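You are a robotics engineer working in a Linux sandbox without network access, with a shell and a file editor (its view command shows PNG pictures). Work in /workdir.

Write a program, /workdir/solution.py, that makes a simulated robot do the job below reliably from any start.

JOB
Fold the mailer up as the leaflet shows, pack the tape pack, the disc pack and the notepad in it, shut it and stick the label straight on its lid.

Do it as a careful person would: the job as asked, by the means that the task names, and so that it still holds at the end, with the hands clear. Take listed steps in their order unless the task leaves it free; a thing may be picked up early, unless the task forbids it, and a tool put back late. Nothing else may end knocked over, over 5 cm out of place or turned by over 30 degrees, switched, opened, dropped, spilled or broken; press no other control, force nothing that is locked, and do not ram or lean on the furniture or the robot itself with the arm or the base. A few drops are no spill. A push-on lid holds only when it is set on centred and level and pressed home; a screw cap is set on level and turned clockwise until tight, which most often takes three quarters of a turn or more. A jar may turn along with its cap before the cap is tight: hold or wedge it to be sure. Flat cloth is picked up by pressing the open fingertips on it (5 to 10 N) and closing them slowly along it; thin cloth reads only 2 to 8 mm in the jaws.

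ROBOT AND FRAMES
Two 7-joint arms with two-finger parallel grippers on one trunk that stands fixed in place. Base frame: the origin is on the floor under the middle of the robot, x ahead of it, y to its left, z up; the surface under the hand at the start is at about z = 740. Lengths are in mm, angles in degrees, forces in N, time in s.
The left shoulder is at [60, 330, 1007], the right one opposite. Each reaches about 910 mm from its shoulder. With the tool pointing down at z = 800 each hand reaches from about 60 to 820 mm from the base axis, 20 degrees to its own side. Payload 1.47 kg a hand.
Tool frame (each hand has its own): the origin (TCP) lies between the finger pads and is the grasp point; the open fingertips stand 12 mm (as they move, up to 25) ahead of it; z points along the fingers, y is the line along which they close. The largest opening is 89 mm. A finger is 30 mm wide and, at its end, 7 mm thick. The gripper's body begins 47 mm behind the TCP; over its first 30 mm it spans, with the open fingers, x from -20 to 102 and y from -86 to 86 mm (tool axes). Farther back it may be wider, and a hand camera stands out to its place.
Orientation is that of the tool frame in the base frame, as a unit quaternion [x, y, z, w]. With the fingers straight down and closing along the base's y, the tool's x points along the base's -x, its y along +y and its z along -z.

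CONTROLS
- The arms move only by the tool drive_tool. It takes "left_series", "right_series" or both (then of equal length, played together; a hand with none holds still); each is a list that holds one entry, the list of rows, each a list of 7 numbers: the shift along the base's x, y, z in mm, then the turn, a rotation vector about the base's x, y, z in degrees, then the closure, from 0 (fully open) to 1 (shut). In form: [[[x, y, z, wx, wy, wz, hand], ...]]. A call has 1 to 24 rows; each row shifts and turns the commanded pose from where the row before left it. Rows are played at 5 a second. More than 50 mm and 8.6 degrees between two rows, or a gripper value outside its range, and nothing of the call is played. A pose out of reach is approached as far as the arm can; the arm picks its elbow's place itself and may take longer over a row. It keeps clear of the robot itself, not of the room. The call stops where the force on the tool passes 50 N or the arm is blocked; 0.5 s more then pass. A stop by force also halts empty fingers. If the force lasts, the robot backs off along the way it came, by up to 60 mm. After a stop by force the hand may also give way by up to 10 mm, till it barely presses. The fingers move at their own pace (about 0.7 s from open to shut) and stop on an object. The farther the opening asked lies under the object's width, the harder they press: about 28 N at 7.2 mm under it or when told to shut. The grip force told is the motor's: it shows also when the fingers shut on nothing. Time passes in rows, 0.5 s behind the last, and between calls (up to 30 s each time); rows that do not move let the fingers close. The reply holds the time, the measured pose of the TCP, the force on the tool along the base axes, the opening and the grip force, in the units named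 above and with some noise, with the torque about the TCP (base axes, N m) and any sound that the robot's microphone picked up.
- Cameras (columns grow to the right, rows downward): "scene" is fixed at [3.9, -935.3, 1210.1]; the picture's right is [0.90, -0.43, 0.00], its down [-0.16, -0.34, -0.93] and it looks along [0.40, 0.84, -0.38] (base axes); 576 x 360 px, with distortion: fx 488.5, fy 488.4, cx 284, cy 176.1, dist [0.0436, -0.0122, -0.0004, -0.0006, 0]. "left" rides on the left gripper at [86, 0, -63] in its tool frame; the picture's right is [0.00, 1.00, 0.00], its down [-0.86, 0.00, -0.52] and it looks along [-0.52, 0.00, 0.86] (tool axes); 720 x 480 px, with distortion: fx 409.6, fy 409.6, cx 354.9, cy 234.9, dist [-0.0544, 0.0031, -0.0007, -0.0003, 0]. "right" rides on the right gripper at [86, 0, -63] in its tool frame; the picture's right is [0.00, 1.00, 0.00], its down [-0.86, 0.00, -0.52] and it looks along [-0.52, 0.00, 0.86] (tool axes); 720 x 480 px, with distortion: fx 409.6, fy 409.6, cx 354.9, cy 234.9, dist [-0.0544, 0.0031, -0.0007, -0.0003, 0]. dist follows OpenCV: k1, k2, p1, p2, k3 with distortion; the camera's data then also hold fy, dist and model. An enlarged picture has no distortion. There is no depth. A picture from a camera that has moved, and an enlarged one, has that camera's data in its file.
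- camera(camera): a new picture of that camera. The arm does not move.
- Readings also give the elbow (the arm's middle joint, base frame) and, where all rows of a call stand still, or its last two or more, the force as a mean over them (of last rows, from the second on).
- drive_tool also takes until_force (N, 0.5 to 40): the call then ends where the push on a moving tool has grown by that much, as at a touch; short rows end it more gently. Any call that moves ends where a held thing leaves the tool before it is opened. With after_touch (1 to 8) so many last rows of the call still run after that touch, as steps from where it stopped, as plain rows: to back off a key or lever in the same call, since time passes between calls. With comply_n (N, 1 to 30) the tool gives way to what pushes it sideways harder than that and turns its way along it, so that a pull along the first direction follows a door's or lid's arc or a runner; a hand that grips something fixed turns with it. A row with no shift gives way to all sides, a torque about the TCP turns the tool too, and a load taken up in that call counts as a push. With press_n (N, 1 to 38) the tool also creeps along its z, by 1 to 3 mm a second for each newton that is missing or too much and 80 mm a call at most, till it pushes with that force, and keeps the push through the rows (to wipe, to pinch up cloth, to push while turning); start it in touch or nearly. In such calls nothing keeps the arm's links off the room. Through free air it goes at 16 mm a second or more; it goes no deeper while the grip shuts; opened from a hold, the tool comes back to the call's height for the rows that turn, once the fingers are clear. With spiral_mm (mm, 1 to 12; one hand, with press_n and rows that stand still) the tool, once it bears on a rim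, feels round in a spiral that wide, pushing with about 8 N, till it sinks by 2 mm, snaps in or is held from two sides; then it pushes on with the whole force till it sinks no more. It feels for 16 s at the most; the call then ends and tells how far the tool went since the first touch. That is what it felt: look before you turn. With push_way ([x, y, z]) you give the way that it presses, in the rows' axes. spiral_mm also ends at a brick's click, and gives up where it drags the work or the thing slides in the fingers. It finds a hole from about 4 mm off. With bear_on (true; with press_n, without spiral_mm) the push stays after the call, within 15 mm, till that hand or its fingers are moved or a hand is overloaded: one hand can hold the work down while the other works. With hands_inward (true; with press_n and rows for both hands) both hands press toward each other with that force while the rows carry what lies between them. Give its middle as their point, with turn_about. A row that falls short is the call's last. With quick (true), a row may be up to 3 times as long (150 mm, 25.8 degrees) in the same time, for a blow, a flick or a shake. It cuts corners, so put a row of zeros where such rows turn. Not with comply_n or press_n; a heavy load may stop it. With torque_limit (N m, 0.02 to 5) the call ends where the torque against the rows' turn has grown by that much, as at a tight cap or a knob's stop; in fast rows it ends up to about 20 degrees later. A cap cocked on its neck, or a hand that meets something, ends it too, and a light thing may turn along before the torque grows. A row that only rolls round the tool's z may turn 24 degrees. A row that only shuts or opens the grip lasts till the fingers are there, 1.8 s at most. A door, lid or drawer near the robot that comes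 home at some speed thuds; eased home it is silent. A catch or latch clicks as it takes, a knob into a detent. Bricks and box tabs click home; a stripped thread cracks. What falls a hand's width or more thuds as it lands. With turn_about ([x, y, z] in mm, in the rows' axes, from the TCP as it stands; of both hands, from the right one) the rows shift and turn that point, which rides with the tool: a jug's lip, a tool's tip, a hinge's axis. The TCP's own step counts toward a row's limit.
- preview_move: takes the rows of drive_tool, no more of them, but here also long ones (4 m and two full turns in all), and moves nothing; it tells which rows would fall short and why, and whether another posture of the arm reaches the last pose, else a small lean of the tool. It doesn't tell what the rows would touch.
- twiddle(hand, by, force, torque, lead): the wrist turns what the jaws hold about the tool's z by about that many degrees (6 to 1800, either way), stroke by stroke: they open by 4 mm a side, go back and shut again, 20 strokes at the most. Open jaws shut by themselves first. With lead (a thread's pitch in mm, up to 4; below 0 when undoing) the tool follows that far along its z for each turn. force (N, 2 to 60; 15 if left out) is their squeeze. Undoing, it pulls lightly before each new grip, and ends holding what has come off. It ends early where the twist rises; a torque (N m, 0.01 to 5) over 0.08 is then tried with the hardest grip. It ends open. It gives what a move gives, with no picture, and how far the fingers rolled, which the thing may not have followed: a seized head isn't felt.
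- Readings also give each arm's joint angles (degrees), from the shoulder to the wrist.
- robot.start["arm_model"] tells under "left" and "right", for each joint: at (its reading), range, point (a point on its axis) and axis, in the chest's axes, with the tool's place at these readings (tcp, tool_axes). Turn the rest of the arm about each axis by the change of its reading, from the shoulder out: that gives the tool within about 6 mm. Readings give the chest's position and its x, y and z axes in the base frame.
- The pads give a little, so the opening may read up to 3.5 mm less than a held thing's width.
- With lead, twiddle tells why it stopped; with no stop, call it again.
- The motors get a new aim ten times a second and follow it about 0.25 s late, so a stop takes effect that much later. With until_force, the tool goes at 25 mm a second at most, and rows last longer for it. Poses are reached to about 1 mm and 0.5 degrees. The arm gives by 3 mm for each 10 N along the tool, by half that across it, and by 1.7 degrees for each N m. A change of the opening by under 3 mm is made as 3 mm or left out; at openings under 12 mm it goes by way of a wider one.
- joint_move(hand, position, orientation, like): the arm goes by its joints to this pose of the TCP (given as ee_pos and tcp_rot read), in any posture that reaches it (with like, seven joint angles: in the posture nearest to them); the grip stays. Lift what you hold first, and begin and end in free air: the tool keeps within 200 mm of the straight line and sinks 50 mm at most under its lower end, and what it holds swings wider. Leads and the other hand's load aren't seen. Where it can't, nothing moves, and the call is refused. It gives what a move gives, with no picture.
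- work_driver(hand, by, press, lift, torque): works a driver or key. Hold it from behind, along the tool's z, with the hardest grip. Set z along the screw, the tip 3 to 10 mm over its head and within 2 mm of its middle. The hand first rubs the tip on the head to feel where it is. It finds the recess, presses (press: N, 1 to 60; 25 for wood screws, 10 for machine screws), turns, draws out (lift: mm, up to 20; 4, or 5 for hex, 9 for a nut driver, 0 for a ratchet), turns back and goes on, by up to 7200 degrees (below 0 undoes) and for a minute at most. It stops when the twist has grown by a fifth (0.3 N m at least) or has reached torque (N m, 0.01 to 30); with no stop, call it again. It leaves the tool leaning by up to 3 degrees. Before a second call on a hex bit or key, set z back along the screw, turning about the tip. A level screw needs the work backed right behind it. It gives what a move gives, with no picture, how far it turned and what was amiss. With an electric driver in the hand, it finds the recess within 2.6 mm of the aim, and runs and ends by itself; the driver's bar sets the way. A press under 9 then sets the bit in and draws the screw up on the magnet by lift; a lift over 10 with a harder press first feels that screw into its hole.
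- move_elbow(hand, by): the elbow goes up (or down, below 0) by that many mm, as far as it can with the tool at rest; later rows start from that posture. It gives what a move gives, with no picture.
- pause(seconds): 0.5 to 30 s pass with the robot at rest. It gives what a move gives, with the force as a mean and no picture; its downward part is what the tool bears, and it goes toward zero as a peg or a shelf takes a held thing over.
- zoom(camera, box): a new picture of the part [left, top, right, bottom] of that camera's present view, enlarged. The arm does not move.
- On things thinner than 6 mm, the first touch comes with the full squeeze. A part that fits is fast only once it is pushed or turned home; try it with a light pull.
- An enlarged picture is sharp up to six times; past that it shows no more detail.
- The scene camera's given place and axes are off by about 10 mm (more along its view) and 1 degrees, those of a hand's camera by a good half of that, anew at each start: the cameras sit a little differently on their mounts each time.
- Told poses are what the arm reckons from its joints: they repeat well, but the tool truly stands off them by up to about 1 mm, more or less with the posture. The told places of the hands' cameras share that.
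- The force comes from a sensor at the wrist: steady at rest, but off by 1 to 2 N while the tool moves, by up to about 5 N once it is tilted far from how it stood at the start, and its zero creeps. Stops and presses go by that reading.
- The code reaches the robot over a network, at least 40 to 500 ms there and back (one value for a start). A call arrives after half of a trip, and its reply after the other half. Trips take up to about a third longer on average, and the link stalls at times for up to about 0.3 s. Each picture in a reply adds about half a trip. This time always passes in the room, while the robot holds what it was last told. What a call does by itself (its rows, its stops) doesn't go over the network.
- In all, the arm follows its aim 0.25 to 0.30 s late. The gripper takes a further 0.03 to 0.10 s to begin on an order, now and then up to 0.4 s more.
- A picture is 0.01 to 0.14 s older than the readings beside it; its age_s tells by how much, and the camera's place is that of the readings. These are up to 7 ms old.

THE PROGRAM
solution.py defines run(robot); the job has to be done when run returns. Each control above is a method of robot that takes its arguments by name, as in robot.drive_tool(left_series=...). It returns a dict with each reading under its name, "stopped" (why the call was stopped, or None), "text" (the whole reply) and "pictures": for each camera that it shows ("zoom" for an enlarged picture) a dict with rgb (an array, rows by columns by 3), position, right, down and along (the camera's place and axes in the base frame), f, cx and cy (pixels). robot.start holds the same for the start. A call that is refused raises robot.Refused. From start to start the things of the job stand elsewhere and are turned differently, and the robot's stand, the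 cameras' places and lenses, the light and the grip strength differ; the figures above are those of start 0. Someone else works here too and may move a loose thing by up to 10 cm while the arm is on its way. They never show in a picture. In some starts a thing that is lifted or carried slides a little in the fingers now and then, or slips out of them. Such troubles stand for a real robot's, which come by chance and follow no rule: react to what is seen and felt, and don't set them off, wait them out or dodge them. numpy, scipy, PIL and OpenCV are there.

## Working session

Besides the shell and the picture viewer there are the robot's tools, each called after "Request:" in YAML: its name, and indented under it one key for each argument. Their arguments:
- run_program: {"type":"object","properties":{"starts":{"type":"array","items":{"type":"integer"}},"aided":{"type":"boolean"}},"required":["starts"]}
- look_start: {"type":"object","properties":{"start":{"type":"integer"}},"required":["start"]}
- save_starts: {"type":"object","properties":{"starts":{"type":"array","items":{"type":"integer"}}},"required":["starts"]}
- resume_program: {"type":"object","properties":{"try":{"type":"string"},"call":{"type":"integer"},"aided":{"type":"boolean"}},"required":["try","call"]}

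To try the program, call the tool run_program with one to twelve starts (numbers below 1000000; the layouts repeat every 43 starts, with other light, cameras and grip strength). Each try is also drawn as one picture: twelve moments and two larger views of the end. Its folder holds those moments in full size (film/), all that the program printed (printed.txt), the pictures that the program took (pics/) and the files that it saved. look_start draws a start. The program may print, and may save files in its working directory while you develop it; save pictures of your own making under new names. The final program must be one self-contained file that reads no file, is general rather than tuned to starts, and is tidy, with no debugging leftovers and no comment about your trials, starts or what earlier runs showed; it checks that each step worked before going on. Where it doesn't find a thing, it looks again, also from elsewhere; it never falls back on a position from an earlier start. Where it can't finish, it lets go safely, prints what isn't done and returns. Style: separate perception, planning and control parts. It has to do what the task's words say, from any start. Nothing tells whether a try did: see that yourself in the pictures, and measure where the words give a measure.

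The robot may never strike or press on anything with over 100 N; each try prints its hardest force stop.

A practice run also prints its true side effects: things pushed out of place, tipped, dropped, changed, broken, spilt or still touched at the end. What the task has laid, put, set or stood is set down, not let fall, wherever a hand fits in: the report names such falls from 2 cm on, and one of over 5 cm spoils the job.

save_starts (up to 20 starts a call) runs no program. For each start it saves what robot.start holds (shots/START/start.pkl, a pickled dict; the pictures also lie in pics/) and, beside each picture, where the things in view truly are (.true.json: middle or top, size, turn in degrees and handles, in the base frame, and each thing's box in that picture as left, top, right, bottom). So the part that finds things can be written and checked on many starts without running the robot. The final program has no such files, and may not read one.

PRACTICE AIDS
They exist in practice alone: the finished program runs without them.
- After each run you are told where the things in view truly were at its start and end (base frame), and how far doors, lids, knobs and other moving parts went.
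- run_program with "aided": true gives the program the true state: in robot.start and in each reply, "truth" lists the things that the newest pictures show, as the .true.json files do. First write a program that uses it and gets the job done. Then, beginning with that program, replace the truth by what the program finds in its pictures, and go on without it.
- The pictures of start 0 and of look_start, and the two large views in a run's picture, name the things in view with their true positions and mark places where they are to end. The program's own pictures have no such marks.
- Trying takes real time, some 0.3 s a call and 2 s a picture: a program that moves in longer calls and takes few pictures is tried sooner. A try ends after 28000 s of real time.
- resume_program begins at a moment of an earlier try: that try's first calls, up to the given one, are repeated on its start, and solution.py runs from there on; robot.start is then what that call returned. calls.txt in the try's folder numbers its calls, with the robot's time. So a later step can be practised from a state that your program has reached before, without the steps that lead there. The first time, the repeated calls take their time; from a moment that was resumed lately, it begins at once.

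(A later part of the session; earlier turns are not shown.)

Request:
run_program:
  starts: [316,317,318,319,320,321,322,323,324,325,326,327]
  aided: false

```text
start 316: the program ran to its end; ended at 884 s after 408 calls; force stops 0; side effects: none; picture: runs/093_start316/film.png
truly, at the start (base frame, mm): mailer middle [517.0, -209.0, 741.0], turned -68.0 degrees; tape pack middle [390.0, 183.0, 756.0], turned -84.0 degrees; mailer inside top [520.0, -208.0, 743.0], turned -68.0 degrees; disc pack middle [490.0, 188.0, 756.0], turned -91.0 degrees; notepad middle [590.0, 193.0, 756.0], turned -82.0 degrees; label middle [453.0, -561.0, 815.0], turned -113.0 degrees; goods board middle [490.0, 188.0, 744.0], turned -87.0 degrees; mailer front wall middle [426.0, -245.0, 741.0], turned to 0.0 degrees (shut 90.0, open 0.0); mailer left inner wall middle [436.0, -5.0, 741.0], turned to 0.0 degrees (shut 90.0, open 0.0); mailer left front ear middle [380.0, -126.0, 741.0], turned to -0.0 degrees (shut 90.0, open 0.0); mailer left wall top middle [451.0, -42.0, 741.0], turned to 0.0 degrees (shut 90.0, open 0.0); mailer left outer wall middle [465.0, -79.0, 741.0], turned to 0.0 degrees (shut 90.0, open 0.0); mailer right front ear middle [474.0, -363.0, 741.0], turned to -0.0 degrees (shut 90.0, open 0.0); mailer left back ear middle [560.0, -55.0, 741.0], turned to 0.0 degrees (shut 90.0, open 0.0); mailer right outer wall middle [568.0, -339.0, 741.0], turned to 0.0 degrees (shut 90.0, open 0.0); mailer back wall middle [608.0, -173.0, 741.0], turned to -0.0 degrees (shut 90.0, open 0.0)
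truly, at the end (base frame, mm): label middle [469.0, -148.0, 814.0], turned -90.0 degrees; cream t-shirt middle [656.0, 449.0, 775.0], its own corners (two of the hem, then the upper outer ends) [[624.0, 437.0, 753.0], [650.0, 431.0, 746.0], [714.0, 363.0, 746.0], [628.0, 549.0, 747.0]], the middle of its top edge [699.0, 466.0, 747.0], 21% lying open; plywood tub middle [655.0, 450.0, 780.0], turned -90.0 degrees; sponge middle [130.0, 538.0, 876.0]; goods board middle [490.0, 188.0, 744.0], turned -87.0 degrees; mailer right wall top middle [468.0, -229.0, 814.0], turned to 91.3 degrees (shut 90.0, open 0.0); label feeder middle [487.0, -575.0, 777.0], turned -113.0 degrees
truly, parts that move: mailer front wall turns from 90 (shut) to 0 (open) degrees: 0 at the start, 0 to 150.2 on the way, 89.4 at the end; mailer left inner wall turns from 90 (shut) to 0 (open) degrees: 0 at the start, 0 to 109.3 on the way, 88.4 at the end; mailer left front ear turns from 90 (shut) to 0 (open) degrees: -0 at the start, -35.9 to 147.1 on the way, 89.5 at the end; mailer left wall top turns from 90 (shut) to 0 (open) degrees: 0 at the start, 0 to 94.8 on the way, 91.1 at the end; mailer left outer wall turns from 90 (shut) to 0 (open) degrees: 0 at the start, 0 to 90.3 on the way, 89.6 at the end; mailer right front ear turns from 90 (shut) to 0 (open) degrees: -0 at the start, -35.9 to 146 on the way, 89.5 at the end; mailer left back ear turns from 90 (shut) to 0 (open) degrees: 0 at the start, -18.3 to 147 on the way, 89.6 at the end; mailer right outer wall turns from 90 (shut) to 0 (open) degrees: 0 at the start, 0 to 90 on the way, 89.6 at the end
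The mailer is folded, packed, shut and labelled.

start 317: the program ran to its end; ended at 946 s after 471 calls; force stops 0; side effects: none; picture: runs/093_start317/film.png
truly, at the start (base frame, mm): mailer middle [349.0, -86.0, 741.0], turned -66.0 degrees; tape pack middle [282.0, 253.0, 756.0], turned -87.0 degrees; mailer inside top [352.0, -85.0, 743.0], turned -66.0 degrees; disc pack middle [382.0, 254.0, 756.0], turned -94.0 degrees; notepad middle [482.0, 255.0, 756.0], turned -85.0 degrees; label middle [263.0, -345.0, 815.0], turned -105.0 degrees; goods board middle [382.0, 254.0, 744.0], turned -90.0 degrees; mailer left lid wing middle [480.0, 101.0, 741.0], turned to 0.0 degrees (shut 90.0, open 0.0); mailer right back ear middle [488.0, -165.0, 741.0], turned to 0.0 degrees (shut 90.0, open 0.0); mailer right outer wall middle [405.0, -215.0, 741.0], turned to 0.0 degrees (shut 90.0, open 0.0); mailer back wall middle [439.0, -47.0, 741.0], turned to -0.0 degrees (shut 90.0, open 0.0); mailer left back ear middle [387.0, 69.0, 741.0], turned to 0.0 degrees (shut 90.0, open 0.0); mailer right wall top middle [421.0, -251.0, 741.0], turned to 0.0 degrees (shut 90.0, open 0.0); mailer right lid wing middle [575.0, -118.0, 741.0], turned to 0.0 degrees (shut 90.0, open 0.0); mailer right inner wall middle [436.0, -287.0, 741.0], turned to 0.0 degrees (shut 90.0, open 0.0); mailer lid middle [527.0, -9.0, 741.0], turned to -0.0 degrees (shut 90.0, open 0.0)
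truly, at the end (base frame, mm): label middle [488.0, -71.0, 814.0], turned -90.0 degrees; cream t-shirt middle [556.0, 549.0, 775.0], its own corners (two of the hem, then the upper outer ends) [[524.0, 537.0, 753.0], [549.0, 531.0, 746.0], [614.0, 463.0, 746.0], [528.0, 649.0, 747.0]], the middle of its top edge [599.0, 566.0, 747.0], 21% lying open; plywood tub middle [555.0, 550.0, 780.0], turned -90.0 degrees; goods board middle [382.0, 254.0, 744.0], turned -90.0 degrees; mailer left wall top middle [485.0, 51.0, 815.0], turned to 87.8 degrees (shut 90.0, open 0.0); label feeder middle [299.0, -354.0, 777.0], turned -105.0 degrees
truly, parts that move: mailer left lid wing turns from 90 (shut) to 0 (open) degrees: 0 at the start, -0.4 to 157.3 on the way, 92.9 at the end; mailer right back ear turns from 90 (shut) to 0 (open) degrees: 0 at the start, -5 to 147.1 on the way, 89.6 at the end; mailer right outer wall turns from 90 (shut) to 0 (open) degrees: 0 at the start, 0 to 90.3 on the way, 89.6 at the end; mailer back wall turns from 90 (shut) to 0 (open) degrees: -0 at the start, -0 to 143.9 on the way, 90.7 at the end; mailer left back ear turns from 90 (shut) to 0 (open) degrees: 0 at the start, -17.3 to 148.9 on the way, 89.6 at the end; mailer right wall top turns from 90 (shut) to 0 (open) degrees: 0 at the start, 0 to 97.8 on the way, 91.1 at the end; mailer right lid wing turns from 90 (shut) to 0 (open) degrees: 0 at the start, -0.3 to 155.6 on the way, 91.7 at the end; mailer right inner wall turns from 90 (shut) to 0 (open) degrees: 0 at the start, 0 to 108.7 on the way, 88.4 at the end
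The mailer is folded, packed, shut and labelled.

start 318: the program ran to its end; ended at 836 s after 412 calls; force stops 0; side effects: none; picture: runs/093_start318/film.png
truly, at the start (base frame, mm): mailer middle [517.0, -71.0, 741.0], turned -120.0 degrees; tape pack middle [362.0, 294.0, 756.0], turned -87.0 degrees; mailer inside top [521.0, -73.0, 743.0], turned -120.0 degrees; disc pack middle [462.0, 295.0, 756.0], turned -94.0 degrees; notepad middle [562.0, 295.0, 756.0], turned -85.0 degrees; label middle [472.0, -413.0, 815.0], turned -83.0 degrees; mailer right front ear middle [370.0, -134.0, 741.0], turned to -0.0 degrees (shut 90.0, open 0.0); mailer right outer wall middle [448.0, -193.0, 741.0], turned to 0.0 degrees (shut 90.0, open 0.0); mailer front wall middle [432.0, -23.0, 741.0], turned to 0.0 degrees (shut 90.0, open 0.0); goods board middle [462.0, 295.0, 744.0], turned -90.0 degrees; mailer right wall top middle [429.0, -227.0, 741.0], turned to 0.0 degrees (shut 90.0, open 0.0); mailer right back ear middle [539.0, -230.0, 741.0], turned to 0.0 degrees (shut 90.0, open 0.0); mailer back wall middle [603.0, -119.0, 741.0], turned to -0.0 degrees (shut 90.0, open 0.0); mailer right inner wall middle [409.0, -262.0, 741.0], turned to 0.0 degrees (shut 90.0, open 0.0); mailer left front ear middle [496.0, 88.0, 741.0], turned to -0.0 degrees (shut 90.0, open 0.0); mailer left outer wall middle [587.0, 51.0, 741.0], turned to 0.0 degrees (shut 90.0, open 0.0)
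truly, at the end (base frame, mm): label middle [469.0, -90.0, 814.0], turned -91.0 degrees; goods board middle [462.0, 295.0, 744.0], turned -90.0 degrees; cream t-shirt middle [656.0, 548.0, 775.0], its own corners (two of the hem, then the upper outer ends) [[624.0, 537.0, 753.0], [650.0, 530.0, 746.0], [714.0, 462.0, 746.0], [629.0, 648.0, 747.0]], the middle of its top edge [700.0, 565.0, 747.0], 21% lying open; plywood tub middle [655.0, 550.0, 780.0], turned -90.0 degrees; label feeder middle [509.0, -409.0, 777.0], turned -83.0 degrees; sponge middle [130.0, 638.0, 876.0]
truly, parts that move: mailer right front ear turns from 90 (shut) to 0 (open) degrees: -0 at the start, -35 to 146 on the way, 89.5 at the end; mailer right outer wall turns from 90 (shut) to 0 (open) degrees: 0 at the start, -0.1 to 90.3 on the way, 89.6 at the end; mailer front wall turns from 90 (shut) to 0 (open) degrees: 0 at the start, 0 to 150 on the way, 89.4 at the end; mailer right wall top turns from 90 (shut) to 0 (open) degrees: 0 at the start, 0 to 97.7 on the way, 90.9 at the end; mailer right back ear turns from 90 (shut) to 0 (open) degrees: 0 at the start, -7.3 to 146.1 on the way, 89.6 at the end; mailer back wall turns from 90 (shut) to 0 (open) degrees: -0 at the start, -0 to 145.1 on the way, 90.7 at the end; mailer right inner wall turns from 90 (shut) to 0 (open) degrees: 0 at the start, 0 to 106.4 on the way, 88.6 at the end; mailer left front ear turns from 90 (shut) to 0 (open) degrees: -0 at the start, -35 to 143.3 on the way, 89.5 at the end
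The mailer is folded, packed, shut and labelled.

start 319: the program ran to its end; ended at 875 s after 403 calls; force stops 0; side effects: none; picture: runs/093_start319/film.png
truly, at the start (base frame, mm): mailer middle [511.0, -35.0, 741.0], turned -103.0 degrees; tape pack middle [452.0, 342.0, 756.0], turned -86.0 degrees; mailer inside top [514.0, -36.0, 743.0], turned -103.0 degrees; disc pack middle [552.0, 343.0, 756.0], turned -93.0 degrees; notepad middle [652.0, 344.0, 756.0], turned -84.0 degrees; label middle [512.0, -397.0, 815.0], turned -74.0 degrees; mailer right outer wall middle [480.0, -172.0, 741.0], turned to 0.0 degrees (shut 90.0, open 0.0); mailer right front ear middle [388.0, -138.0, 741.0], turned to -0.0 degrees (shut 90.0, open 0.0); mailer right wall top middle [471.0, -210.0, 741.0], turned to 0.0 degrees (shut 90.0, open 0.0); mailer front wall middle [415.0, -13.0, 741.0], turned to 0.0 degrees (shut 90.0, open 0.0); mailer right inner wall middle [462.0, -249.0, 741.0], turned to 0.0 degrees (shut 90.0, open 0.0); mailer right back ear middle [577.0, -181.0, 741.0], turned to 0.0 degrees (shut 90.0, open 0.0); mailer back wall middle [606.0, -57.0, 741.0], turned to -0.0 degrees (shut 90.0, open 0.0); mailer left front ear middle [444.0, 111.0, 741.0], turned to -0.0 degrees (shut 90.0, open 0.0); mailer right lid wing middle [674.0, -194.0, 741.0], turned to 0.0 degrees (shut 90.0, open 0.0); mailer left outer wall middle [541.0, 102.0, 741.0], turned to 0.0 degrees (shut 90.0, open 0.0)
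truly, at the end (base frame, mm): label middle [474.0, -93.0, 814.0], turned -90.0 degrees; goods board middle [552.0, 343.0, 744.0], turned -89.0 degrees; cream t-shirt middle [706.0, 599.0, 775.0], its own corners (two of the hem, then the upper outer ends) [[674.0, 587.0, 753.0], [699.0, 581.0, 746.0], [764.0, 513.0, 746.0], [678.0, 699.0, 747.0]], the middle of its top edge [749.0, 616.0, 747.0], 21% lying open; label feeder middle [548.0, -387.0, 777.0], turned -74.0 degrees; plywood tub middle [705.0, 600.0, 780.0], turned -90.0 degrees
truly, parts that move: mailer right outer wall turns from 90 (shut) to 0 (open) degrees: 0 at the start, 0 to 90.4 on the way, 89.6 at the end; mailer right front ear turns from 90 (shut) to 0 (open) degrees: -0 at the start, -36.5 to 143.9 on the way, 89.5 at the end; mailer right wall top turns from 90 (shut) to 0 (open) degrees: 0 at the start, 0 to 97.2 on the way, 91.8 at the end; mailer front wall turns from 90 (shut) to 0 (open) degrees: 0 at the start, 0 to 150.4 on the way, 89.4 at the end; mailer right inner wall turns from 90 (shut) to 0 (open) degrees: 0 at the start, 0 to 108.8 on the way, 87.6 at the end; mailer right back ear turns from 90 (shut) to 0 (open) degrees: 0 at the start, -6.4 to 149.4 on the way, 89.6 at the end; mailer back wall turns from 90 (shut) to 0 (open) degrees: -0 at the start, -0 to 144.4 on the way, 90.7 at the end; mailer left front ear turns from 90 (shut) to 0 (open) degrees: -0 at the start, -36.5 to 145.4 on the way, 89.5 at the end
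The mailer is folded, packed, shut and labelled.

start 320: the program ran to its end; ended at 900 s after 404 calls; force stops 0; side effects: none; picture: runs/093_start320/film.png
truly, at the start (base frame, mm): mailer middle [509.0, -59.0, 741.0], turned -111.0 degrees; tape pack middle [435.0, 338.0, 756.0], turned -90.0 degrees; mailer inside top [513.0, -60.0, 743.0], turned -111.0 degrees; disc pack middle [535.0, 333.0, 756.0], turned -97.0 degrees; notepad middle [635.0, 328.0, 756.0], turned -88.0 degrees; label middle [539.0, -392.0, 815.0], turned -84.0 degrees; goods board middle [535.0, 333.0, 744.0], turned -93.0 degrees; mailer right outer wall middle [458.0, -189.0, 741.0], turned to 0.0 degrees (shut 90.0, open 0.0); mailer right front ear middle [373.0, -142.0, 741.0], turned to -0.0 degrees (shut 90.0, open 0.0); mailer right wall top middle [444.0, -226.0, 741.0], turned to 0.0 degrees (shut 90.0, open 0.0); mailer front wall middle [418.0, -23.0, 741.0], turned to 0.0 degrees (shut 90.0, open 0.0); mailer left front ear middle [465.0, 95.0, 741.0], turned to -0.0 degrees (shut 90.0, open 0.0); mailer left inner wall middle [589.0, 146.0, 741.0], turned to 0.0 degrees (shut 90.0, open 0.0); mailer right inner wall middle [430.0, -263.0, 741.0], turned to 0.0 degrees (shut 90.0, open 0.0); mailer right back ear middle [553.0, -213.0, 741.0], turned to 0.0 degrees (shut 90.0, open 0.0); mailer left wall top middle [574.0, 109.0, 741.0], turned to 0.0 degrees (shut 90.0, open 0.0)
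truly, at the end (base frame, mm): label middle [471.0, -90.0, 814.0], turned -90.0 degrees; goods board middle [535.0, 333.0, 744.0], turned -93.0 degrees; cream t-shirt middle [706.0, 599.0, 775.0], its own corners (two of the hem, then the upper outer ends) [[674.0, 587.0, 753.0], [699.0, 581.0, 746.0], [764.0, 513.0, 746.0], [678.0, 699.0, 747.0]], the middle of its top edge [749.0, 616.0, 747.0], 21% lying open; sponge middle [180.0, 688.0, 876.0]; plywood tub middle [705.0, 600.0, 780.0], turned -90.0 degrees; label feeder middle [576.0, -388.0, 777.0], turned -84.0 degrees
truly, parts that move: mailer right outer wall turns from 90 (shut) to 0 (open) degrees: 0 at the start, 0 to 90.3 on the way, 89.6 at the end; mailer right front ear turns from 90 (shut) to 0 (open) degrees: -0 at the start, -33.7 to 143.5 on the way, 89.5 at the end; mailer right wall top turns from 90 (shut) to 0 (open) degrees: 0 at the start, -1.5 to 98 on the way, 90.6 at the end; mailer front wall turns from 90 (shut) to 0 (open) degrees: 0 at the start, 0 to 149.7 on the way, 89.4 at the end; mailer left front ear turns from 90 (shut) to 0 (open) degrees: -0 at the start, -33.7 to 140.6 on the way, 89.5 at the end; mailer left inner wall turns from 90 (shut) to 0 (open) degrees: 0 at the start, 0 to 109.4 on the way, 91.5 at the end; mailer right inner wall turns from 90 (shut) to 0 (open) degrees: 0 at the start, -0.7 to 107.7 on the way, 88.8 at the end; mailer right back ear turns from 90 (shut) to 0 (open) degrees: 0 at the start, -8.6 to 146.9 on the way, 89.6 at the end
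The mailer is folded, packed, shut and labelled.

start 321: the program ran to its end; ended at 819 s after 408 calls; force stops 0; side effects: none; picture: runs/093_start321/film.png
truly, at the start (base frame, mm): mailer middle [407.0, -138.0, 741.0], turned -62.0 degrees; tape pack middle [318.0, 242.0, 756.0], turned -89.0 degrees; mailer inside top [410.0, -136.0, 743.0], turned -62.0 degrees; disc pack middle [418.0, 239.0, 756.0], turned -96.0 degrees; notepad middle [518.0, 236.0, 756.0], turned -87.0 degrees; label middle [434.0, -459.0, 815.0], turned -83.0 degrees; goods board middle [418.0, 239.0, 744.0], turned -92.0 degrees; mailer right outer wall middle [473.0, -261.0, 741.0], turned to 0.0 degrees (shut 90.0, open 0.0); mailer front wall middle [321.0, -184.0, 741.0], turned to 0.0 degrees (shut 90.0, open 0.0); mailer back wall middle [493.0, -92.0, 741.0], turned to -0.0 degrees (shut 90.0, open 0.0); mailer right front ear middle [382.0, -296.0, 741.0], turned to -0.0 degrees (shut 90.0, open 0.0); mailer right back ear middle [552.0, -205.0, 741.0], turned to 0.0 degrees (shut 90.0, open 0.0); mailer right wall top middle [492.0, -296.0, 741.0], turned to 0.0 degrees (shut 90.0, open 0.0); mailer left lid wing middle [522.0, 59.0, 741.0], turned to 0.0 degrees (shut 90.0, open 0.0); mailer right inner wall middle [510.0, -331.0, 741.0], turned to 0.0 degrees (shut 90.0, open 0.0); mailer left back ear middle [431.0, 20.0, 741.0], turned to 0.0 degrees (shut 90.0, open 0.0)
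truly, at the end (base frame, mm): label middle [469.0, -88.0, 814.0], turned -89.0 degrees; cream t-shirt middle [606.0, 499.0, 775.0], its own corners (two of the hem, then the upper outer ends) [[574.0, 487.0, 753.0], [600.0, 481.0, 746.0], [664.0, 413.0, 746.0], [578.0, 599.0, 747.0]], the middle of its top edge [649.0, 516.0, 747.0], 21% lying open; plywood tub middle [605.0, 500.0, 780.0], turned -90.0 degrees; goods board middle [417.0, 240.0, 744.0], turned -91.0 degrees; label feeder middle [471.0, -455.0, 777.0], turned -83.0 degrees
truly, parts that move: mailer right outer wall turns from 90 (shut) to 0 (open) degrees: 0 at the start, 0 to 90.1 on the way, 89.6 at the end; mailer front wall turns from 90 (shut) to 0 (open) degrees: 0 at the start, 0 to 150.1 on the way, 89.4 at the end; mailer back wall turns from 90 (shut) to 0 (open) degrees: -0 at the start, -0 to 145.1 on the way, 90.7 at the end; mailer right front ear turns from 90 (shut) to 0 (open) degrees: -0 at the start, -35.2 to 145.4 on the way, 89.5 at the end; mailer right back ear turns from 90 (shut) to 0 (open) degrees: 0 at the start, -7.4 to 150.6 on the way, 89.6 at the end; mailer right wall top turns from 90 (shut) to 0 (open) degrees: 0 at the start, 0 to 98.2 on the way, 91.4 at the end; mailer left lid wing turns from 90 (shut) to 0 (open) degrees: 0 at the start, -0.9 to 155.6 on the way, 91.6 at the end; mailer right inner wall turns from 90 (shut) to 0 (open) degrees: 0 at the start, 0 to 107.9 on the way, 88.1 at the end
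The mailer is folded, packed, shut and labelled.

start 322: the program ran to its end; ended at 800 s after 416 calls; force stops 0; side effects: none; picture: runs/093_start322/film.png
truly, at the start (base frame, mm): mailer middle [462.0, -11.0, 741.0], turned -62.0 degrees; tape pack middle [473.0, 339.0, 756.0], turned -87.0 degrees; mailer inside top [466.0, -9.0, 743.0], turned -62.0 degrees; disc pack middle [573.0, 338.0, 756.0], turned -94.0 degrees; notepad middle [673.0, 338.0, 756.0], turned -85.0 degrees; label middle [381.0, -377.0, 815.0], turned -86.0 degrees; sponge middle [180.0, 688.0, 876.0]; mailer right front ear middle [436.0, -169.0, 741.0], turned to -0.0 degrees (shut 90.0, open 0.0); mailer right outer wall middle [527.0, -135.0, 741.0], turned to 0.0 degrees (shut 90.0, open 0.0); mailer front wall middle [375.0, -56.0, 741.0], turned to 0.0 degrees (shut 90.0, open 0.0); mailer right wall top middle [546.0, -170.0, 741.0], turned to 0.0 degrees (shut 90.0, open 0.0); mailer right inner wall middle [564.0, -205.0, 741.0], turned to 0.0 degrees (shut 90.0, open 0.0); mailer right back ear middle [607.0, -79.0, 741.0], turned to 0.0 degrees (shut 90.0, open 0.0); mailer back wall middle [549.0, 35.0, 741.0], turned to -0.0 degrees (shut 90.0, open 0.0); mailer left front ear middle [317.0, 57.0, 741.0], turned to -0.0 degrees (shut 90.0, open 0.0); label feeder middle [418.0, -374.0, 777.0], turned -86.0 degrees
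truly, at the end (base frame, mm): label middle [474.0, -87.0, 814.0], turned -90.0 degrees; goods board middle [573.0, 338.0, 744.0], turned -90.0 degrees; label feeder middle [418.0, -374.0, 777.0], turned -86.0 degrees; cream t-shirt middle [706.0, 598.0, 775.0], its own corners (two of the hem, then the upper outer ends) [[674.0, 587.0, 753.0], [700.0, 580.0, 746.0], [764.0, 512.0, 746.0], [679.0, 698.0, 747.0]], the middle of its top edge [750.0, 615.0, 747.0], 21% lying open; sponge middle [180.0, 688.0, 876.0]; plywood tub middle [705.0, 600.0, 780.0], turned -90.0 degrees
truly, parts that move: mailer right front ear turns from 90 (shut) to 0 (open) degrees: -0 at the start, -29.7 to 141.4 on the way, 89.5 at the end; mailer right outer wall turns from 90 (shut) to 0 (open) degrees: 0 at the start, 0 to 90.3 on the way, 89.6 at the end; mailer front wall turns from 90 (shut) to 0 (open) degrees: 0 at the start, 0 to 148.8 on the way, 89.3 at the end; mailer right wall top turns from 90 (shut) to 0 (open) degrees: 0 at the start, 0 to 98.3 on the way, 90.6 at the end; mailer right inner wall turns from 90 (shut) to 0 (open) degrees: 0 at the start, 0 to 109.2 on the way, 88.9 at the end; mailer right back ear turns from 90 (shut) to 0 (open) degrees: 0 at the start, -6.9 to 151.1 on the way, 89.6 at the end; mailer back wall turns from 90 (shut) to 0 (open) degrees: -0 at the start, -0 to 145 on the way, 90.7 at the end; mailer left front ear turns from 90 (shut) to 0 (open) degrees: -0 at the start, -29.7 to 142.6 on the way, 89.5 at the end
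The mailer is folded, packed, shut and labelled.

start 323: the program ran to its end; ended at 1008 s after 412 calls; force stops 0; side effects: none; picture: runs/093_start323/film.png
truly, at the start (base frame, mm): mailer middle [567.0, -62.0, 741.0], turned -122.0 degrees; tape pack middle [683.0, 342.0, 756.0], turned 96.0 degrees; mailer inside top [571.0, -64.0, 743.0], turned -122.0 degrees; disc pack middle [583.0, 336.0, 756.0], turned 89.0 degrees; notepad middle [484.0, 331.0, 756.0], turned 98.0 degrees; label middle [479.0, -414.0, 815.0], turned -61.0 degrees; mailer right front ear middle [418.0, -120.0, 741.0], turned to -0.0 degrees (shut 90.0, open 0.0); mailer front wall middle [484.0, -11.0, 741.0], turned to 0.0 degrees (shut 90.0, open 0.0); mailer left front ear middle [552.0, 97.0, 741.0], turned to -0.0 degrees (shut 90.0, open 0.0); mailer right outer wall middle [494.0, -181.0, 741.0], turned to 0.0 degrees (shut 90.0, open 0.0); mailer right wall top middle [473.0, -215.0, 741.0], turned to 0.0 degrees (shut 90.0, open 0.0); goods board middle [583.0, 336.0, 744.0], turned 93.0 degrees; mailer right inner wall middle [453.0, -249.0, 741.0], turned to 0.0 degrees (shut 90.0, open 0.0); mailer right back ear middle [583.0, -221.0, 741.0], turned to 0.0 degrees (shut 90.0, open 0.0); mailer left outer wall middle [641.0, 57.0, 741.0], turned to 0.0 degrees (shut 90.0, open 0.0); mailer left wall top middle [661.0, 91.0, 741.0], turned to 0.0 degrees (shut 90.0, open 0.0)
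truly, at the end (base frame, mm): label middle [469.0, -91.0, 814.0], turned -90.0 degrees; goods board middle [583.0, 336.0, 744.0], turned 93.0 degrees; label feeder middle [511.0, -396.0, 777.0], turned -61.0 degrees; cream t-shirt middle [706.0, 598.0, 775.0], its own corners (two of the hem, then the upper outer ends) [[674.0, 587.0, 753.0], [700.0, 580.0, 746.0], [764.0, 512.0, 746.0], [679.0, 698.0, 747.0]], the middle of its top edge [750.0, 615.0, 747.0], 21% lying open; sponge middle [180.0, 688.0, 876.0]; plywood tub middle [705.0, 600.0, 780.0], turned -90.0 degrees
truly, parts that move: mailer right front ear turns from 90 (shut) to 0 (open) degrees: -0 at the start, -37.7 to 143.2 on the way, 89.5 at the end; mailer front wall turns from 90 (shut) to 0 (open) degrees: 0 at the start, 0 to 150.7 on the way, 89.4 at the end; mailer left front ear turns from 90 (shut) to 0 (open) degrees: -0 at the start, -37.7 to 142.4 on the way, 89.5 at the end; mailer right outer wall turns from 90 (shut) to 0 (open) degrees: 0 at the start, 0 to 90.3 on the way, 89.6 at the end; mailer right wall top turns from 90 (shut) to 0 (open) degrees: 0 at the start, 0 to 97.2 on the way, 90.2 at the end; mailer right inner wall turns from 90 (shut) to 0 (open) degrees: 0 at the start, 0 to 109.5 on the way, 89.3 at the end; mailer right back ear turns from 90 (shut) to 0 (open) degrees: 0 at the start, -8.2 to 149 on the way, 89.6 at the end; mailer left outer wall turns from 90 (shut) to 0 (open) degrees: 0 at the start, 0 to 90.3 on the way, 89.6 at the end
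The mailer is folded, packed, shut and labelled.

start 324: the program ran to its end; ended at 844 s after 407 calls; force stops 0; side effects: none; picture: runs/093_start324/film.png
truly, at the start (base frame, mm): mailer middle [470.0, -27.0, 741.0], turned -61.0 degrees; tape pack middle [368.0, 327.0, 756.0], turned -82.0 degrees; mailer inside top [473.0, -25.0, 743.0], turned -61.0 degrees; disc pack middle [467.0, 336.0, 756.0], turned -89.0 degrees; notepad middle [567.0, 345.0, 756.0], turned -80.0 degrees; label middle [383.0, -402.0, 815.0], turned -81.0 degrees; mailer right front ear middle [448.0, -186.0, 741.0], turned to -0.0 degrees (shut 90.0, open 0.0); mailer left inner wall middle [362.0, 164.0, 741.0], turned to 0.0 degrees (shut 90.0, open 0.0); mailer front wall middle [385.0, -75.0, 741.0], turned to 0.0 degrees (shut 90.0, open 0.0); mailer right outer wall middle [539.0, -149.0, 741.0], turned to 0.0 degrees (shut 90.0, open 0.0); mailer left wall top middle [381.0, 129.0, 741.0], turned to 0.0 degrees (shut 90.0, open 0.0); mailer right wall top middle [558.0, -184.0, 741.0], turned to 0.0 degrees (shut 90.0, open 0.0); goods board middle [467.0, 336.0, 744.0], turned -85.0 degrees; mailer left back ear middle [491.0, 131.0, 741.0], turned to 0.0 degrees (shut 90.0, open 0.0); mailer left outer wall middle [401.0, 95.0, 741.0], turned to 0.0 degrees (shut 90.0, open 0.0); mailer right inner wall middle [577.0, -218.0, 741.0], turned to 0.0 degrees (shut 90.0, open 0.0)
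truly, at the end (base frame, mm): label middle [472.0, -89.0, 814.0], turned -89.0 degrees; goods board middle [467.0, 336.0, 744.0], turned -85.0 degrees; cream t-shirt middle [656.0, 599.0, 775.0], its own corners (two of the hem, then the upper outer ends) [[624.0, 587.0, 753.0], [649.0, 581.0, 746.0], [714.0, 513.0, 746.0], [628.0, 699.0, 747.0]], the middle of its top edge [699.0, 616.0, 747.0], 21% lying open; plywood tub middle [655.0, 600.0, 780.0], turned -90.0 degrees; label feeder middle [419.0, -396.0, 777.0], turned -81.0 degrees
truly, parts that move: mailer right front ear turns from 90 (shut) to 0 (open) degrees: -0 at the start, -32.6 to 142.8 on the way, 89.5 at the end; mailer left inner wall turns from 90 (shut) to 0 (open) degrees: 0 at the start, 0 to 109.5 on the way, 88.9 at the end; mailer front wall turns from 90 (shut) to 0 (open) degrees: 0 at the start, 0 to 149.5 on the way, 89.4 at the end; mailer right outer wall turns from 90 (shut) to 0 (open) degrees: 0 at the start, 0 to 90.3 on the way, 89.6 at the end; mailer left wall top turns from 90 (shut) to 0 (open) degrees: 0 at the start, 0 to 98.1 on the way, 90.5 at the end; mailer right wall top turns from 90 (shut) to 0 (open) degrees: 0 at the start, 0 to 97.7 on the way, 90.1 at the end; mailer left back ear turns from 90 (shut) to 0 (open) degrees: 0 at the start, -18.6 to 147.9 on the way, 89.6 at the end; mailer left outer wall turns from 90 (shut) to 0 (open) degrees: 0 at the start, 0 to 90.3 on the way, 89.6 at the end
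The mailer is folded, packed, shut and labelled.

start 325: the program ran to its end; ended at 811 s after 416 calls; force stops 0; side effects: none; picture: runs/093_start325/film.png
truly, at the start (base frame, mm): mailer middle [395.0, -53.0, 741.0], turned -80.0 degrees; tape pack middle [355.0, 287.0, 756.0], turned -86.0 degrees; mailer inside top [399.0, -53.0, 743.0], turned -80.0 degrees; disc pack middle [455.0, 289.0, 756.0], turned -93.0 degrees; notepad middle [555.0, 290.0, 756.0], turned -84.0 degrees; label middle [408.0, -419.0, 815.0], turned -90.0 degrees; goods board middle [455.0, 289.0, 744.0], turned -89.0 degrees; mailer left back ear middle [469.0, 89.0, 741.0], turned to 0.0 degrees (shut 90.0, open 0.0); mailer left inner wall middle [358.0, 163.0, 741.0], turned to 0.0 degrees (shut 90.0, open 0.0); mailer left lid wing middle [567.0, 97.0, 741.0], turned to 0.0 degrees (shut 90.0, open 0.0); mailer left wall top middle [365.0, 124.0, 741.0], turned to 0.0 degrees (shut 90.0, open 0.0); mailer left outer wall middle [372.0, 85.0, 741.0], turned to 0.0 degrees (shut 90.0, open 0.0); mailer right outer wall middle [419.0, -191.0, 741.0], turned to 0.0 degrees (shut 90.0, open 0.0); mailer right back ear middle [512.0, -163.0, 741.0], turned to 0.0 degrees (shut 90.0, open 0.0); mailer back wall middle [492.0, -37.0, 741.0], turned to -0.0 degrees (shut 90.0, open 0.0); mailer right wall top middle [425.0, -231.0, 741.0], turned to 0.0 degrees (shut 90.0, open 0.0)
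truly, at the end (base frame, mm): label middle [471.0, -89.0, 814.0], turned -90.0 degrees; goods board middle [455.0, 289.0, 744.0], turned -89.0 degrees; cream t-shirt middle [606.0, 548.0, 775.0], its own corners (two of the hem, then the upper outer ends) [[574.0, 537.0, 753.0], [600.0, 530.0, 746.0], [664.0, 462.0, 746.0], [579.0, 648.0, 747.0]], the middle of its top edge [650.0, 565.0, 747.0], 21% lying open; plywood tub middle [605.0, 550.0, 780.0], turned -90.0 degrees; label feeder middle [445.0, -418.0, 777.0], turned -90.0 degrees
truly, parts that move: mailer left back ear turns from 90 (shut) to 0 (open) degrees: 0 at the start, -19.4 to 148.7 on the way, 89.6 at the end; mailer left inner wall turns from 90 (shut) to 0 (open) degrees: 0 at the start, 0 to 110 on the way, 89.5 at the end; mailer left lid wing turns from 90 (shut) to 0 (open) degrees: 0 at the start, 0 to 155.8 on the way, 91.8 at the end; mailer left wall top turns from 90 (shut) to 0 (open) degrees: 0 at the start, 0 to 98.4 on the way, 90 at the end; mailer left outer wall turns from 90 (shut) to 0 (open) degrees: 0 at the start, 0 to 90.3 on the way, 89.6 at the end; mailer right outer wall turns from 90 (shut) to 0 (open) degrees: 0 at the start, 0 to 90.3 on the way, 89.6 at the end; mailer right back ear turns from 90 (shut) to 0 (open) degrees: 0 at the start, -6.7 to 145.1 on the way, 89.6 at the end; mailer back wall turns from 90 (shut) to 0 (open) degrees: -0 at the start, -0 to 144.8 on the way, 90.7 at the end
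The mailer is folded, packed, shut and labelled.

start 326: the program ran to its end; ended at 518 s after 280 calls; force stops 0; side effects: none; picture: runs/093_start326/film.png
truly, at the start (base frame, mm): mailer middle [398.0, -43.0, 741.0], turned -107.0 degrees; tape pack middle [320.0, 330.0, 756.0], turned -85.0 degrees; mailer inside top [402.0, -44.0, 743.0], turned -107.0 degrees; disc pack middle [420.0, 333.0, 756.0], turned -92.0 degrees; notepad middle [520.0, 336.0, 756.0], turned -83.0 degrees; label middle [369.0, -386.0, 815.0], turned -102.0 degrees; mailer back wall middle [492.0, -72.0, 741.0], turned to -0.0 degrees (shut 90.0, open 0.0); mailer right back ear middle [453.0, -193.0, 741.0], turned to 0.0 degrees (shut 90.0, open 0.0); mailer right outer wall middle [357.0, -177.0, 741.0], turned to 0.0 degrees (shut 90.0, open 0.0); mailer lid middle [584.0, -100.0, 741.0], turned to -0.0 degrees (shut 90.0, open 0.0); mailer right lid wing middle [550.0, -214.0, 741.0], turned to 0.0 degrees (shut 90.0, open 0.0); mailer right wall top middle [346.0, -215.0, 741.0], turned to 0.0 degrees (shut 90.0, open 0.0); mailer front wall middle [305.0, -15.0, 741.0], turned to 0.0 degrees (shut 90.0, open 0.0); mailer right inner wall middle [334.0, -253.0, 741.0], turned to 0.0 degrees (shut 90.0, open 0.0); goods board middle [420.0, 333.0, 744.0], turned -88.0 degrees; mailer right front ear middle [268.0, -137.0, 741.0], turned to -0.0 degrees (shut 90.0, open 0.0)
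truly, at the end (base frame, mm): mailer middle [470.0, -71.0, 741.0], turned -90.0 degrees; tape pack middle [320.0, 330.0, 756.0], turned -85.0 degrees; disc pack middle [421.0, 333.0, 756.0], turned -92.0 degrees; notepad middle [485.0, 359.0, 756.0], turned -87.0 degrees; label middle [369.0, -386.0, 815.0], turned -102.0 degrees; label feeder middle [405.0, -393.0, 777.0], turned -102.0 degrees; mailer right lid wing middle [531.0, -190.0, 875.0], turned to -0.4 degrees (shut 90.0, open 0.0); goods board middle [420.0, 333.0, 744.0], turned -88.0 degrees; cream t-shirt middle [556.0, 598.0, 775.0], its own corners (two of the hem, then the upper outer ends) [[524.0, 587.0, 753.0], [550.0, 580.0, 746.0], [614.0, 512.0, 746.0], [529.0, 698.0, 747.0]], the middle of its top edge [600.0, 615.0, 747.0], 21% lying open; mailer right wall top middle [469.0, -171.0, 814.0], turned to 90.9 degrees (shut 90.0, open 0.0); plywood tub middle [555.0, 600.0, 780.0], turned -90.0 degrees; mailer tuck flap middle [532.0, -71.0, 967.0], turned to -0.0 degrees (shut 90.0, open 0.0); mailer right outer wall middle [469.0, -174.0, 778.0], turned to 89.6 degrees (shut 90.0, open 0.0); mailer lid middle [532.0, -71.0, 874.0], turned to 0.1 degrees (shut 90.0, open 0.0); mailer left lid wing middle [532.0, 48.0, 875.0], turned to 1.4 degrees (shut 90.0, open 0.0)
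truly, parts that move: mailer back wall turns from 90 (shut) to 0 (open) degrees: -0 at the start, -0 to 144.8 on the way, 89.7 at the end; mailer right back ear turns from 90 (shut) to 0 (open) degrees: 0 at the start, -6.8 to 148.3 on the way, 89.5 at the end; mailer right outer wall turns from 90 (shut) to 0 (open) degrees: 0 at the start, 0 to 90.3 on the way, 89.6 at the end; mailer lid turns from 90 (shut) to 0 (open) degrees: -0 at the start, -0.8 to 11.7 on the way, 0.1 at the end; mailer right lid wing turns from 90 (shut) to 0 (open) degrees: 0 at the start, -1.3 to 0.1 on the way, -0.4 at the end; mailer right wall top turns from 90 (shut) to 0 (open) degrees: 0 at the start, 0 to 98.1 on the way, 90.9 at the end; mailer front wall turns from 90 (shut) to 0 (open) degrees: 0 at the start, 0 to 148.6 on the way, 89.3 at the end; mailer right inner wall turns from 90 (shut) to 0 (open) degrees: 0 at the start, -0.1 to 107.8 on the way, 88.5 at the end
Stopped, since the notepad could not be packed. Not done: pack the goods, shut the lid, stick the label on.

start 327: the program ran to its end; ended at 808 s after 422 calls; force stops 0; side effects: none; picture: runs/093_start327/film.png
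truly, at the start (base frame, mm): mailer middle [346.0, -105.0, 741.0], turned -100.0 degrees; tape pack middle [306.0, 285.0, 756.0], turned -84.0 degrees; mailer inside top [350.0, -105.0, 743.0], turned -100.0 degrees; disc pack middle [406.0, 290.0, 756.0], turned -91.0 degrees; notepad middle [506.0, 294.0, 756.0], turned -82.0 degrees; label middle [356.0, -460.0, 815.0], turned -87.0 degrees; goods board middle [406.0, 290.0, 744.0], turned -87.0 degrees; mailer right back ear middle [420.0, -247.0, 741.0], turned to 0.0 degrees (shut 90.0, open 0.0); mailer left inner wall middle [383.0, 111.0, 741.0], turned to 0.0 degrees (shut 90.0, open 0.0); mailer back wall middle [443.0, -121.0, 741.0], turned to -0.0 degrees (shut 90.0, open 0.0); mailer right outer wall middle [323.0, -243.0, 741.0], turned to 0.0 degrees (shut 90.0, open 0.0); mailer right lid wing middle [518.0, -255.0, 741.0], turned to 0.0 degrees (shut 90.0, open 0.0); mailer left wall top middle [376.0, 73.0, 741.0], turned to 0.0 degrees (shut 90.0, open 0.0); mailer right wall top middle [316.0, -282.0, 741.0], turned to 0.0 degrees (shut 90.0, open 0.0); mailer lid middle [538.0, -137.0, 741.0], turned to -0.0 degrees (shut 90.0, open 0.0); mailer right inner wall middle [310.0, -321.0, 741.0], turned to 0.0 degrees (shut 90.0, open 0.0)
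truly, at the end (base frame, mm): label middle [468.0, -92.0, 814.0], turned -91.0 degrees; cream t-shirt middle [556.0, 549.0, 775.0], its own corners (two of the hem, then the upper outer ends) [[524.0, 537.0, 753.0], [549.0, 531.0, 746.0], [614.0, 463.0, 746.0], [528.0, 649.0, 747.0]], the middle of its top edge [599.0, 566.0, 747.0], 21% lying open; plywood tub middle [555.0, 550.0, 780.0], turned -90.0 degrees; goods board middle [406.0, 290.0, 744.0], turned -87.0 degrees; label feeder middle [393.0, -458.0, 777.0], turned -87.0 degrees
truly, parts that move: mailer right back ear turns from 90 (shut) to 0 (open) degrees: 0 at the start, -6.6 to 145.7 on the way, 89.6 at the end; mailer left inner wall turns from 90 (shut) to 0 (open) degrees: 0 at the start, 0 to 109.6 on the way, 90.5 at the end; mailer back wall turns from 90 (shut) to 0 (open) degrees: -0 at the start, -0 to 144.7 on the way, 90.7 at the end; mailer right outer wall turns from 90 (shut) to 0 (open) degrees: 0 at the start, 0 to 90.3 on the way, 89.6 at the end; mailer right lid wing turns from 90 (shut) to 0 (open) degrees: 0 at the start, -0.7 to 153.9 on the way, 90.5 at the end; mailer left wall top turns from 90 (shut) to 0 (open) degrees: 0 at the start, 0 to 90.7 on the way, 88.9 at the end; mailer right wall top turns from 90 (shut) to 0 (open) degrees: 0 at the start, 0 to 98.1 on the way, 90.4 at the end; mailer lid turns from 90 (shut) to 0 (open) degrees: -0 at the start, -2.4 to 91.5 on the way, 91.5 at the end
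The mailer is folded, packed, shut and labelled.
```

```bash
cd /workdir
cp solution.py v/solution_093.py; ls runs/093_start326 runs/093_start326/pics | head -80; tail -30 runs/093_start326/calls.txt | cut -c1-200; cat src/f_pack.py
```

```text
runs/093_start326:
calls.txt
film
film.png
pics
printed.txt
solution.py

runs/093_start326/pics:
000_left.json
000_left.png
000_right.json
000_right.png
000_scene.json
000_scene.png
005_left.json
005_left.png
007_right.json
007_right.png
011_left.json
011_left.png
015_left.json
015_left.png
019_left.json
019_left.png
024_right.json
024_right.png
028_right.json
028_right.png
032_right.json
032_right.png
037_right.json
037_right.png
046_right.json
046_right.png
049_right.json
049_right.png
051_right.json
051_right.png
077_left.json
077_left.png
094_left.json
094_left.png
126_left.json
126_left.png
136_right.json
136_right.png
157_right.json
157_right.png
164_right.json
164_right.png
174_left.json
174_left.png
194_left.json
194_left.png
209_right.json
209_right.png
229_right.json
229_right.png
256_left.json
256_left.png
259_left.json
259_left.png
261_left.json
261_left.png
268_left.json
268_left.png
270_left.json
270_left.png
278_left.json
278_left.png
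280_left.json
280_left.png
289_left.json
289_left.png
291_left.json
291_left.png
299_left.json
299_left.png
301_left.json
251 480.7 s drive_tool
252 482.4 s drive_tool
253 483.4 s drive_tool
254 484.5 s drive_tool
255 486.1 s drive_tool
256 487.1 s joint_move
257 488.3 s drive_tool
258 488.4 s camera
259 491.4 s drive_tool
260 491.5 s camera
261 492.7 s drive_tool
262 494.3 s drive_tool
263 495.4 s drive_tool
264 496.4 s drive_tool
265 498.1 s drive_tool
266 499.0 s joint_move
267 500.3 s drive_tool
268 500.4 s camera
269 503.2 s drive_tool
270 503.4 s camera
271 504.6 s drive_tool
272 506.1 s drive_tool
273 507.2 s drive_tool
274 508.3 s drive_tool
275 509.1 s drive_tool
276 511.2 s drive_tool
277 512.6 s drive_tool
278 514.7 s joint_move
279 516.6 s drive_tool
280 517.5 s joint_move


# ---------------------------------------------------------------- planning: how the goods are held

# A hold: how far from a thing's middle the fingers are, and how far the wrist leans, both toward the camera's side.
Hold = namedtuple("Hold", "along lean")
TIP_HEIGHT = 5.5


def possible_holds(thing):
    """The usual hold first. The long tape pack may have fallen against a wall, and is then taken askew or by an end."""
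    if thing is TAPE_PACK:
        return [Hold(along, lean) for lean in (0, -30) for along in (0, -40, 40)]
    return [Hold(0, 10)]


def gripping(thing, place, hold):
    """The pose of the left hand shut across a thing's width, with its camera toward the x of the thing's place."""
    _, width, height = thing.size
    return Pose(place.point(hold.along, 0, TIP_HEIGHT - height), place.heading, place.way(hold.lean, 0, 0)[:2], width)


def astride(thing, place, hold=None, turn=0):
    """The pose of the open left hand that grips a thing when it shuts, with its wrist turned from the easiest way."""
    facing = Frame(place.origin, 315 + wrap(place.heading - 315, 180) + turn)
    grip = gripping(thing, facing, hold or possible_holds(thing)[0])
    return Pose.of_tool(grip.tcp, grip.rotation, grip.opening + 24, grip.heading)


def free_grip(thing, lie, mailer):
    """A hold on a fallen thing and the pose astride it, or None if it lies too steep or the mailer is in the way."""
    for hold, turn in product(possible_holds(thing), (0, -180, 180)):
        wide = astride(thing, lie.place, hold, turn).turned(lie.place.origin, lie.tilt)
        upright = np.linalg.norm(wide.lean) < 50 and abs(wide.rotation.apply([0, 1, 0])[2]) < 0.35
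        reached = in_reach(LEFT, wide.backed(130)) and abs(elbow_up(LEFT, wide)[6]) < 165
        if upright and reached and is_free(wide, mailer):
            return hold, wide
    return None


# ---------------------------------------------------------------- control: packing

class Packer(Work):
    """Stacks the goods in the middle of the mailer, clear of where its wings and flap go in."""

    SQUEEZE = 4.0
    FLOORS = (MAT, 0)

    def seat(self, thing, floor, hold):
        """The pose in which the left hand sets a thing down on this height, and where it comes down from."""
        x, heading, nearer, height = (-16, 270, 16, 96) if thing is TAPE_PACK else (4, 180, 8, 90)
        place = Frame(self.box.point(x, 0, floor + thing.size[2]), self.box.heading + heading)
        seat = gripping(thing, place, hold).but(opening=thing.size[1] - self.SQUEEZE)
        return seat, seat.shifted(self.box.way(-nearer, 0, height - floor - TIP_HEIGHT))

    def grab(self, thing, wide):
        """Shut the left hand on a thing and lift it a little. Returns whether it came along."""
        arms, width = self.arms, thing.size[1]
        arms.move(LEFT, wide.backed(20), speed=70)
        if arms.touch(LEFT, wide.tip - arms.aim[LEFT].tip, 4, 25) and arms.aim[LEFT].apart(wide) > 6:
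            return False
        if abs(arms.jaws(LEFT, width - self.SQUEEZE) - width) > 3.5 or not arms.holds(LEFT):
            return False
        arms.shift(LEFT, 0, 0, 30, speed=70)
        return arms.holds(LEFT)

    def pick(self, thing):
        """Returns the left hand's hold on a thing, or None. It may be moved at any time, so the hand keeps looking."""
        arms, eyes = self.arms, self.eyes
        place = eyes.places.get(thing.name) or eyes.search(LEFT, thing, self.FLOORS)
        view = eyes.view(LEFT, astride(thing, place).backed(170))
        place = eyes.spot(view, thing, place.origin, 130, self.FLOORS) or eyes.search(LEFT, thing, self.FLOORS)
        wide = astride(thing, place)
        arms.move(LEFT, raised(LEFT, wide, TABLE + 130), wide.shifted(0, 0, 35))
        place = eyes.confirm(eyes.view(LEFT), thing, self.FLOORS)
        return possible_holds(thing)[0] if place and self.grab(thing, astride(thing, place)) else None

    def make_room(self):
        """Slide the tray away from something that has fallen against it."""
        x, y, _ = self.box.origin
        if y < FOR_PACKING.y[0] - 30:
            raise Failure("a thing has fallen where it cannot be gripped")
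        self.arms.park(LEFT)
        self.take_wall(RIGHT)
        self.carry(RIGHT, FOR_PACKING._replace(x=(x,) * 3, y=(y - 65,) * 3))
        self.leave_wall(RIGHT)
        self.arms.park(RIGHT)

    def pick_fallen(self, thing, lie):
        """Returns the left hand's hold on a thing that has fallen, or None. It takes it level and clear of the tray."""
        arms = self.arms
        self.eyes.places[thing.name] = lie.place
        grip = free_grip(thing, lie, self.eyes.mailer)
        if not grip:
            self.make_room()
            return None
        hold, wide = grip
        arms.travel(LEFT, wide.backed(120))
        if not self.grab(thing, wide):
            return None
        over = raised(LEFT, arms.aim[LEFT], TABLE + 125)
        level = over.turned(over.tip, lie.tilt.inv())
        arms.drive({LEFT: [over, level, level.but(tip=self.box.point(-50, 280, 125))]}, 150)
        return hold

    def put(self, thing, floor, hold):
        """Returns whether the thing was still in the hand when it was set down."""
        arms, width = self.arms, thing.size[1]
        seat, above = self.seat(thing, floor, hold)
        outside, beside = above.but(tip=self.box.point(-50, 280, 90)), above.shifted(self.box.way(0, 200, 0))
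        for leg, speed in (([raised(LEFT, arms.aim[LEFT], TABLE + 90), outside], 150), ([beside, above], 200),
                           ([seat.shifted(0, 0, 16)], 80)):
            if not arms.holds(LEFT) or arms.drive({LEFT: leg}, speed):
                return False
        if not arms.holds(LEFT):
            return False
        arms.touch(LEFT, (0, 0, -19 - floor), 2.5)
        arms.jaws(LEFT, width + 10)
        arms.move(LEFT, arms.aim[LEFT].shifted(0, 0, 16), above.but(opening=width + 10), speed=90)
        arms.move(LEFT, above.but(tip=self.box.point(-45, 100, 115), opening=width + 10))
        return True

    def is_in_tray(self, thing, lie):
        return (abs(self.box.local(corners_of(thing, lie))) < (HALF_DEPTH + 3, HALF_WIDTH - 4, WALL - 2)).all()

    def pack_thing(self, thing, floor):
        arms, eyes, lie = self.arms, self.eyes, None
        for _ in range(6):
            hold = self.pick_fallen(thing, lie) if lie else self.pick(thing)
            laid = hold and self.put(thing, floor, hold)
            if hold:
                eyes.places[thing.name] = Frame(arms.aim[LEFT].tip, 0)
            if laid and eyes.spot(self.check_tray(), thing, self.box.origin, 40, (floor,)):
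                return
            arms.set_down(LEFT)
            if arms.aim[LEFT].tip[2] < TABLE + 150:
                arms.move(LEFT, arms.aim[LEFT].backed(60))
            if hold or lie:
                eyes.check_mailer(LEFT, ("lid",))
                lie = eyes.find_lost(LEFT, thing, (floor, *self.FLOORS, MAT + thing.size[2]))
                if self.is_in_tray(thing, lie):
                    return
        raise Failure(f"the {thing.name} could not be packed")

    def pack(self):
        floor = CARD
        for thing in GOODS:
            self.pack_thing(thing, floor)
            floor += thing.size[2]
```

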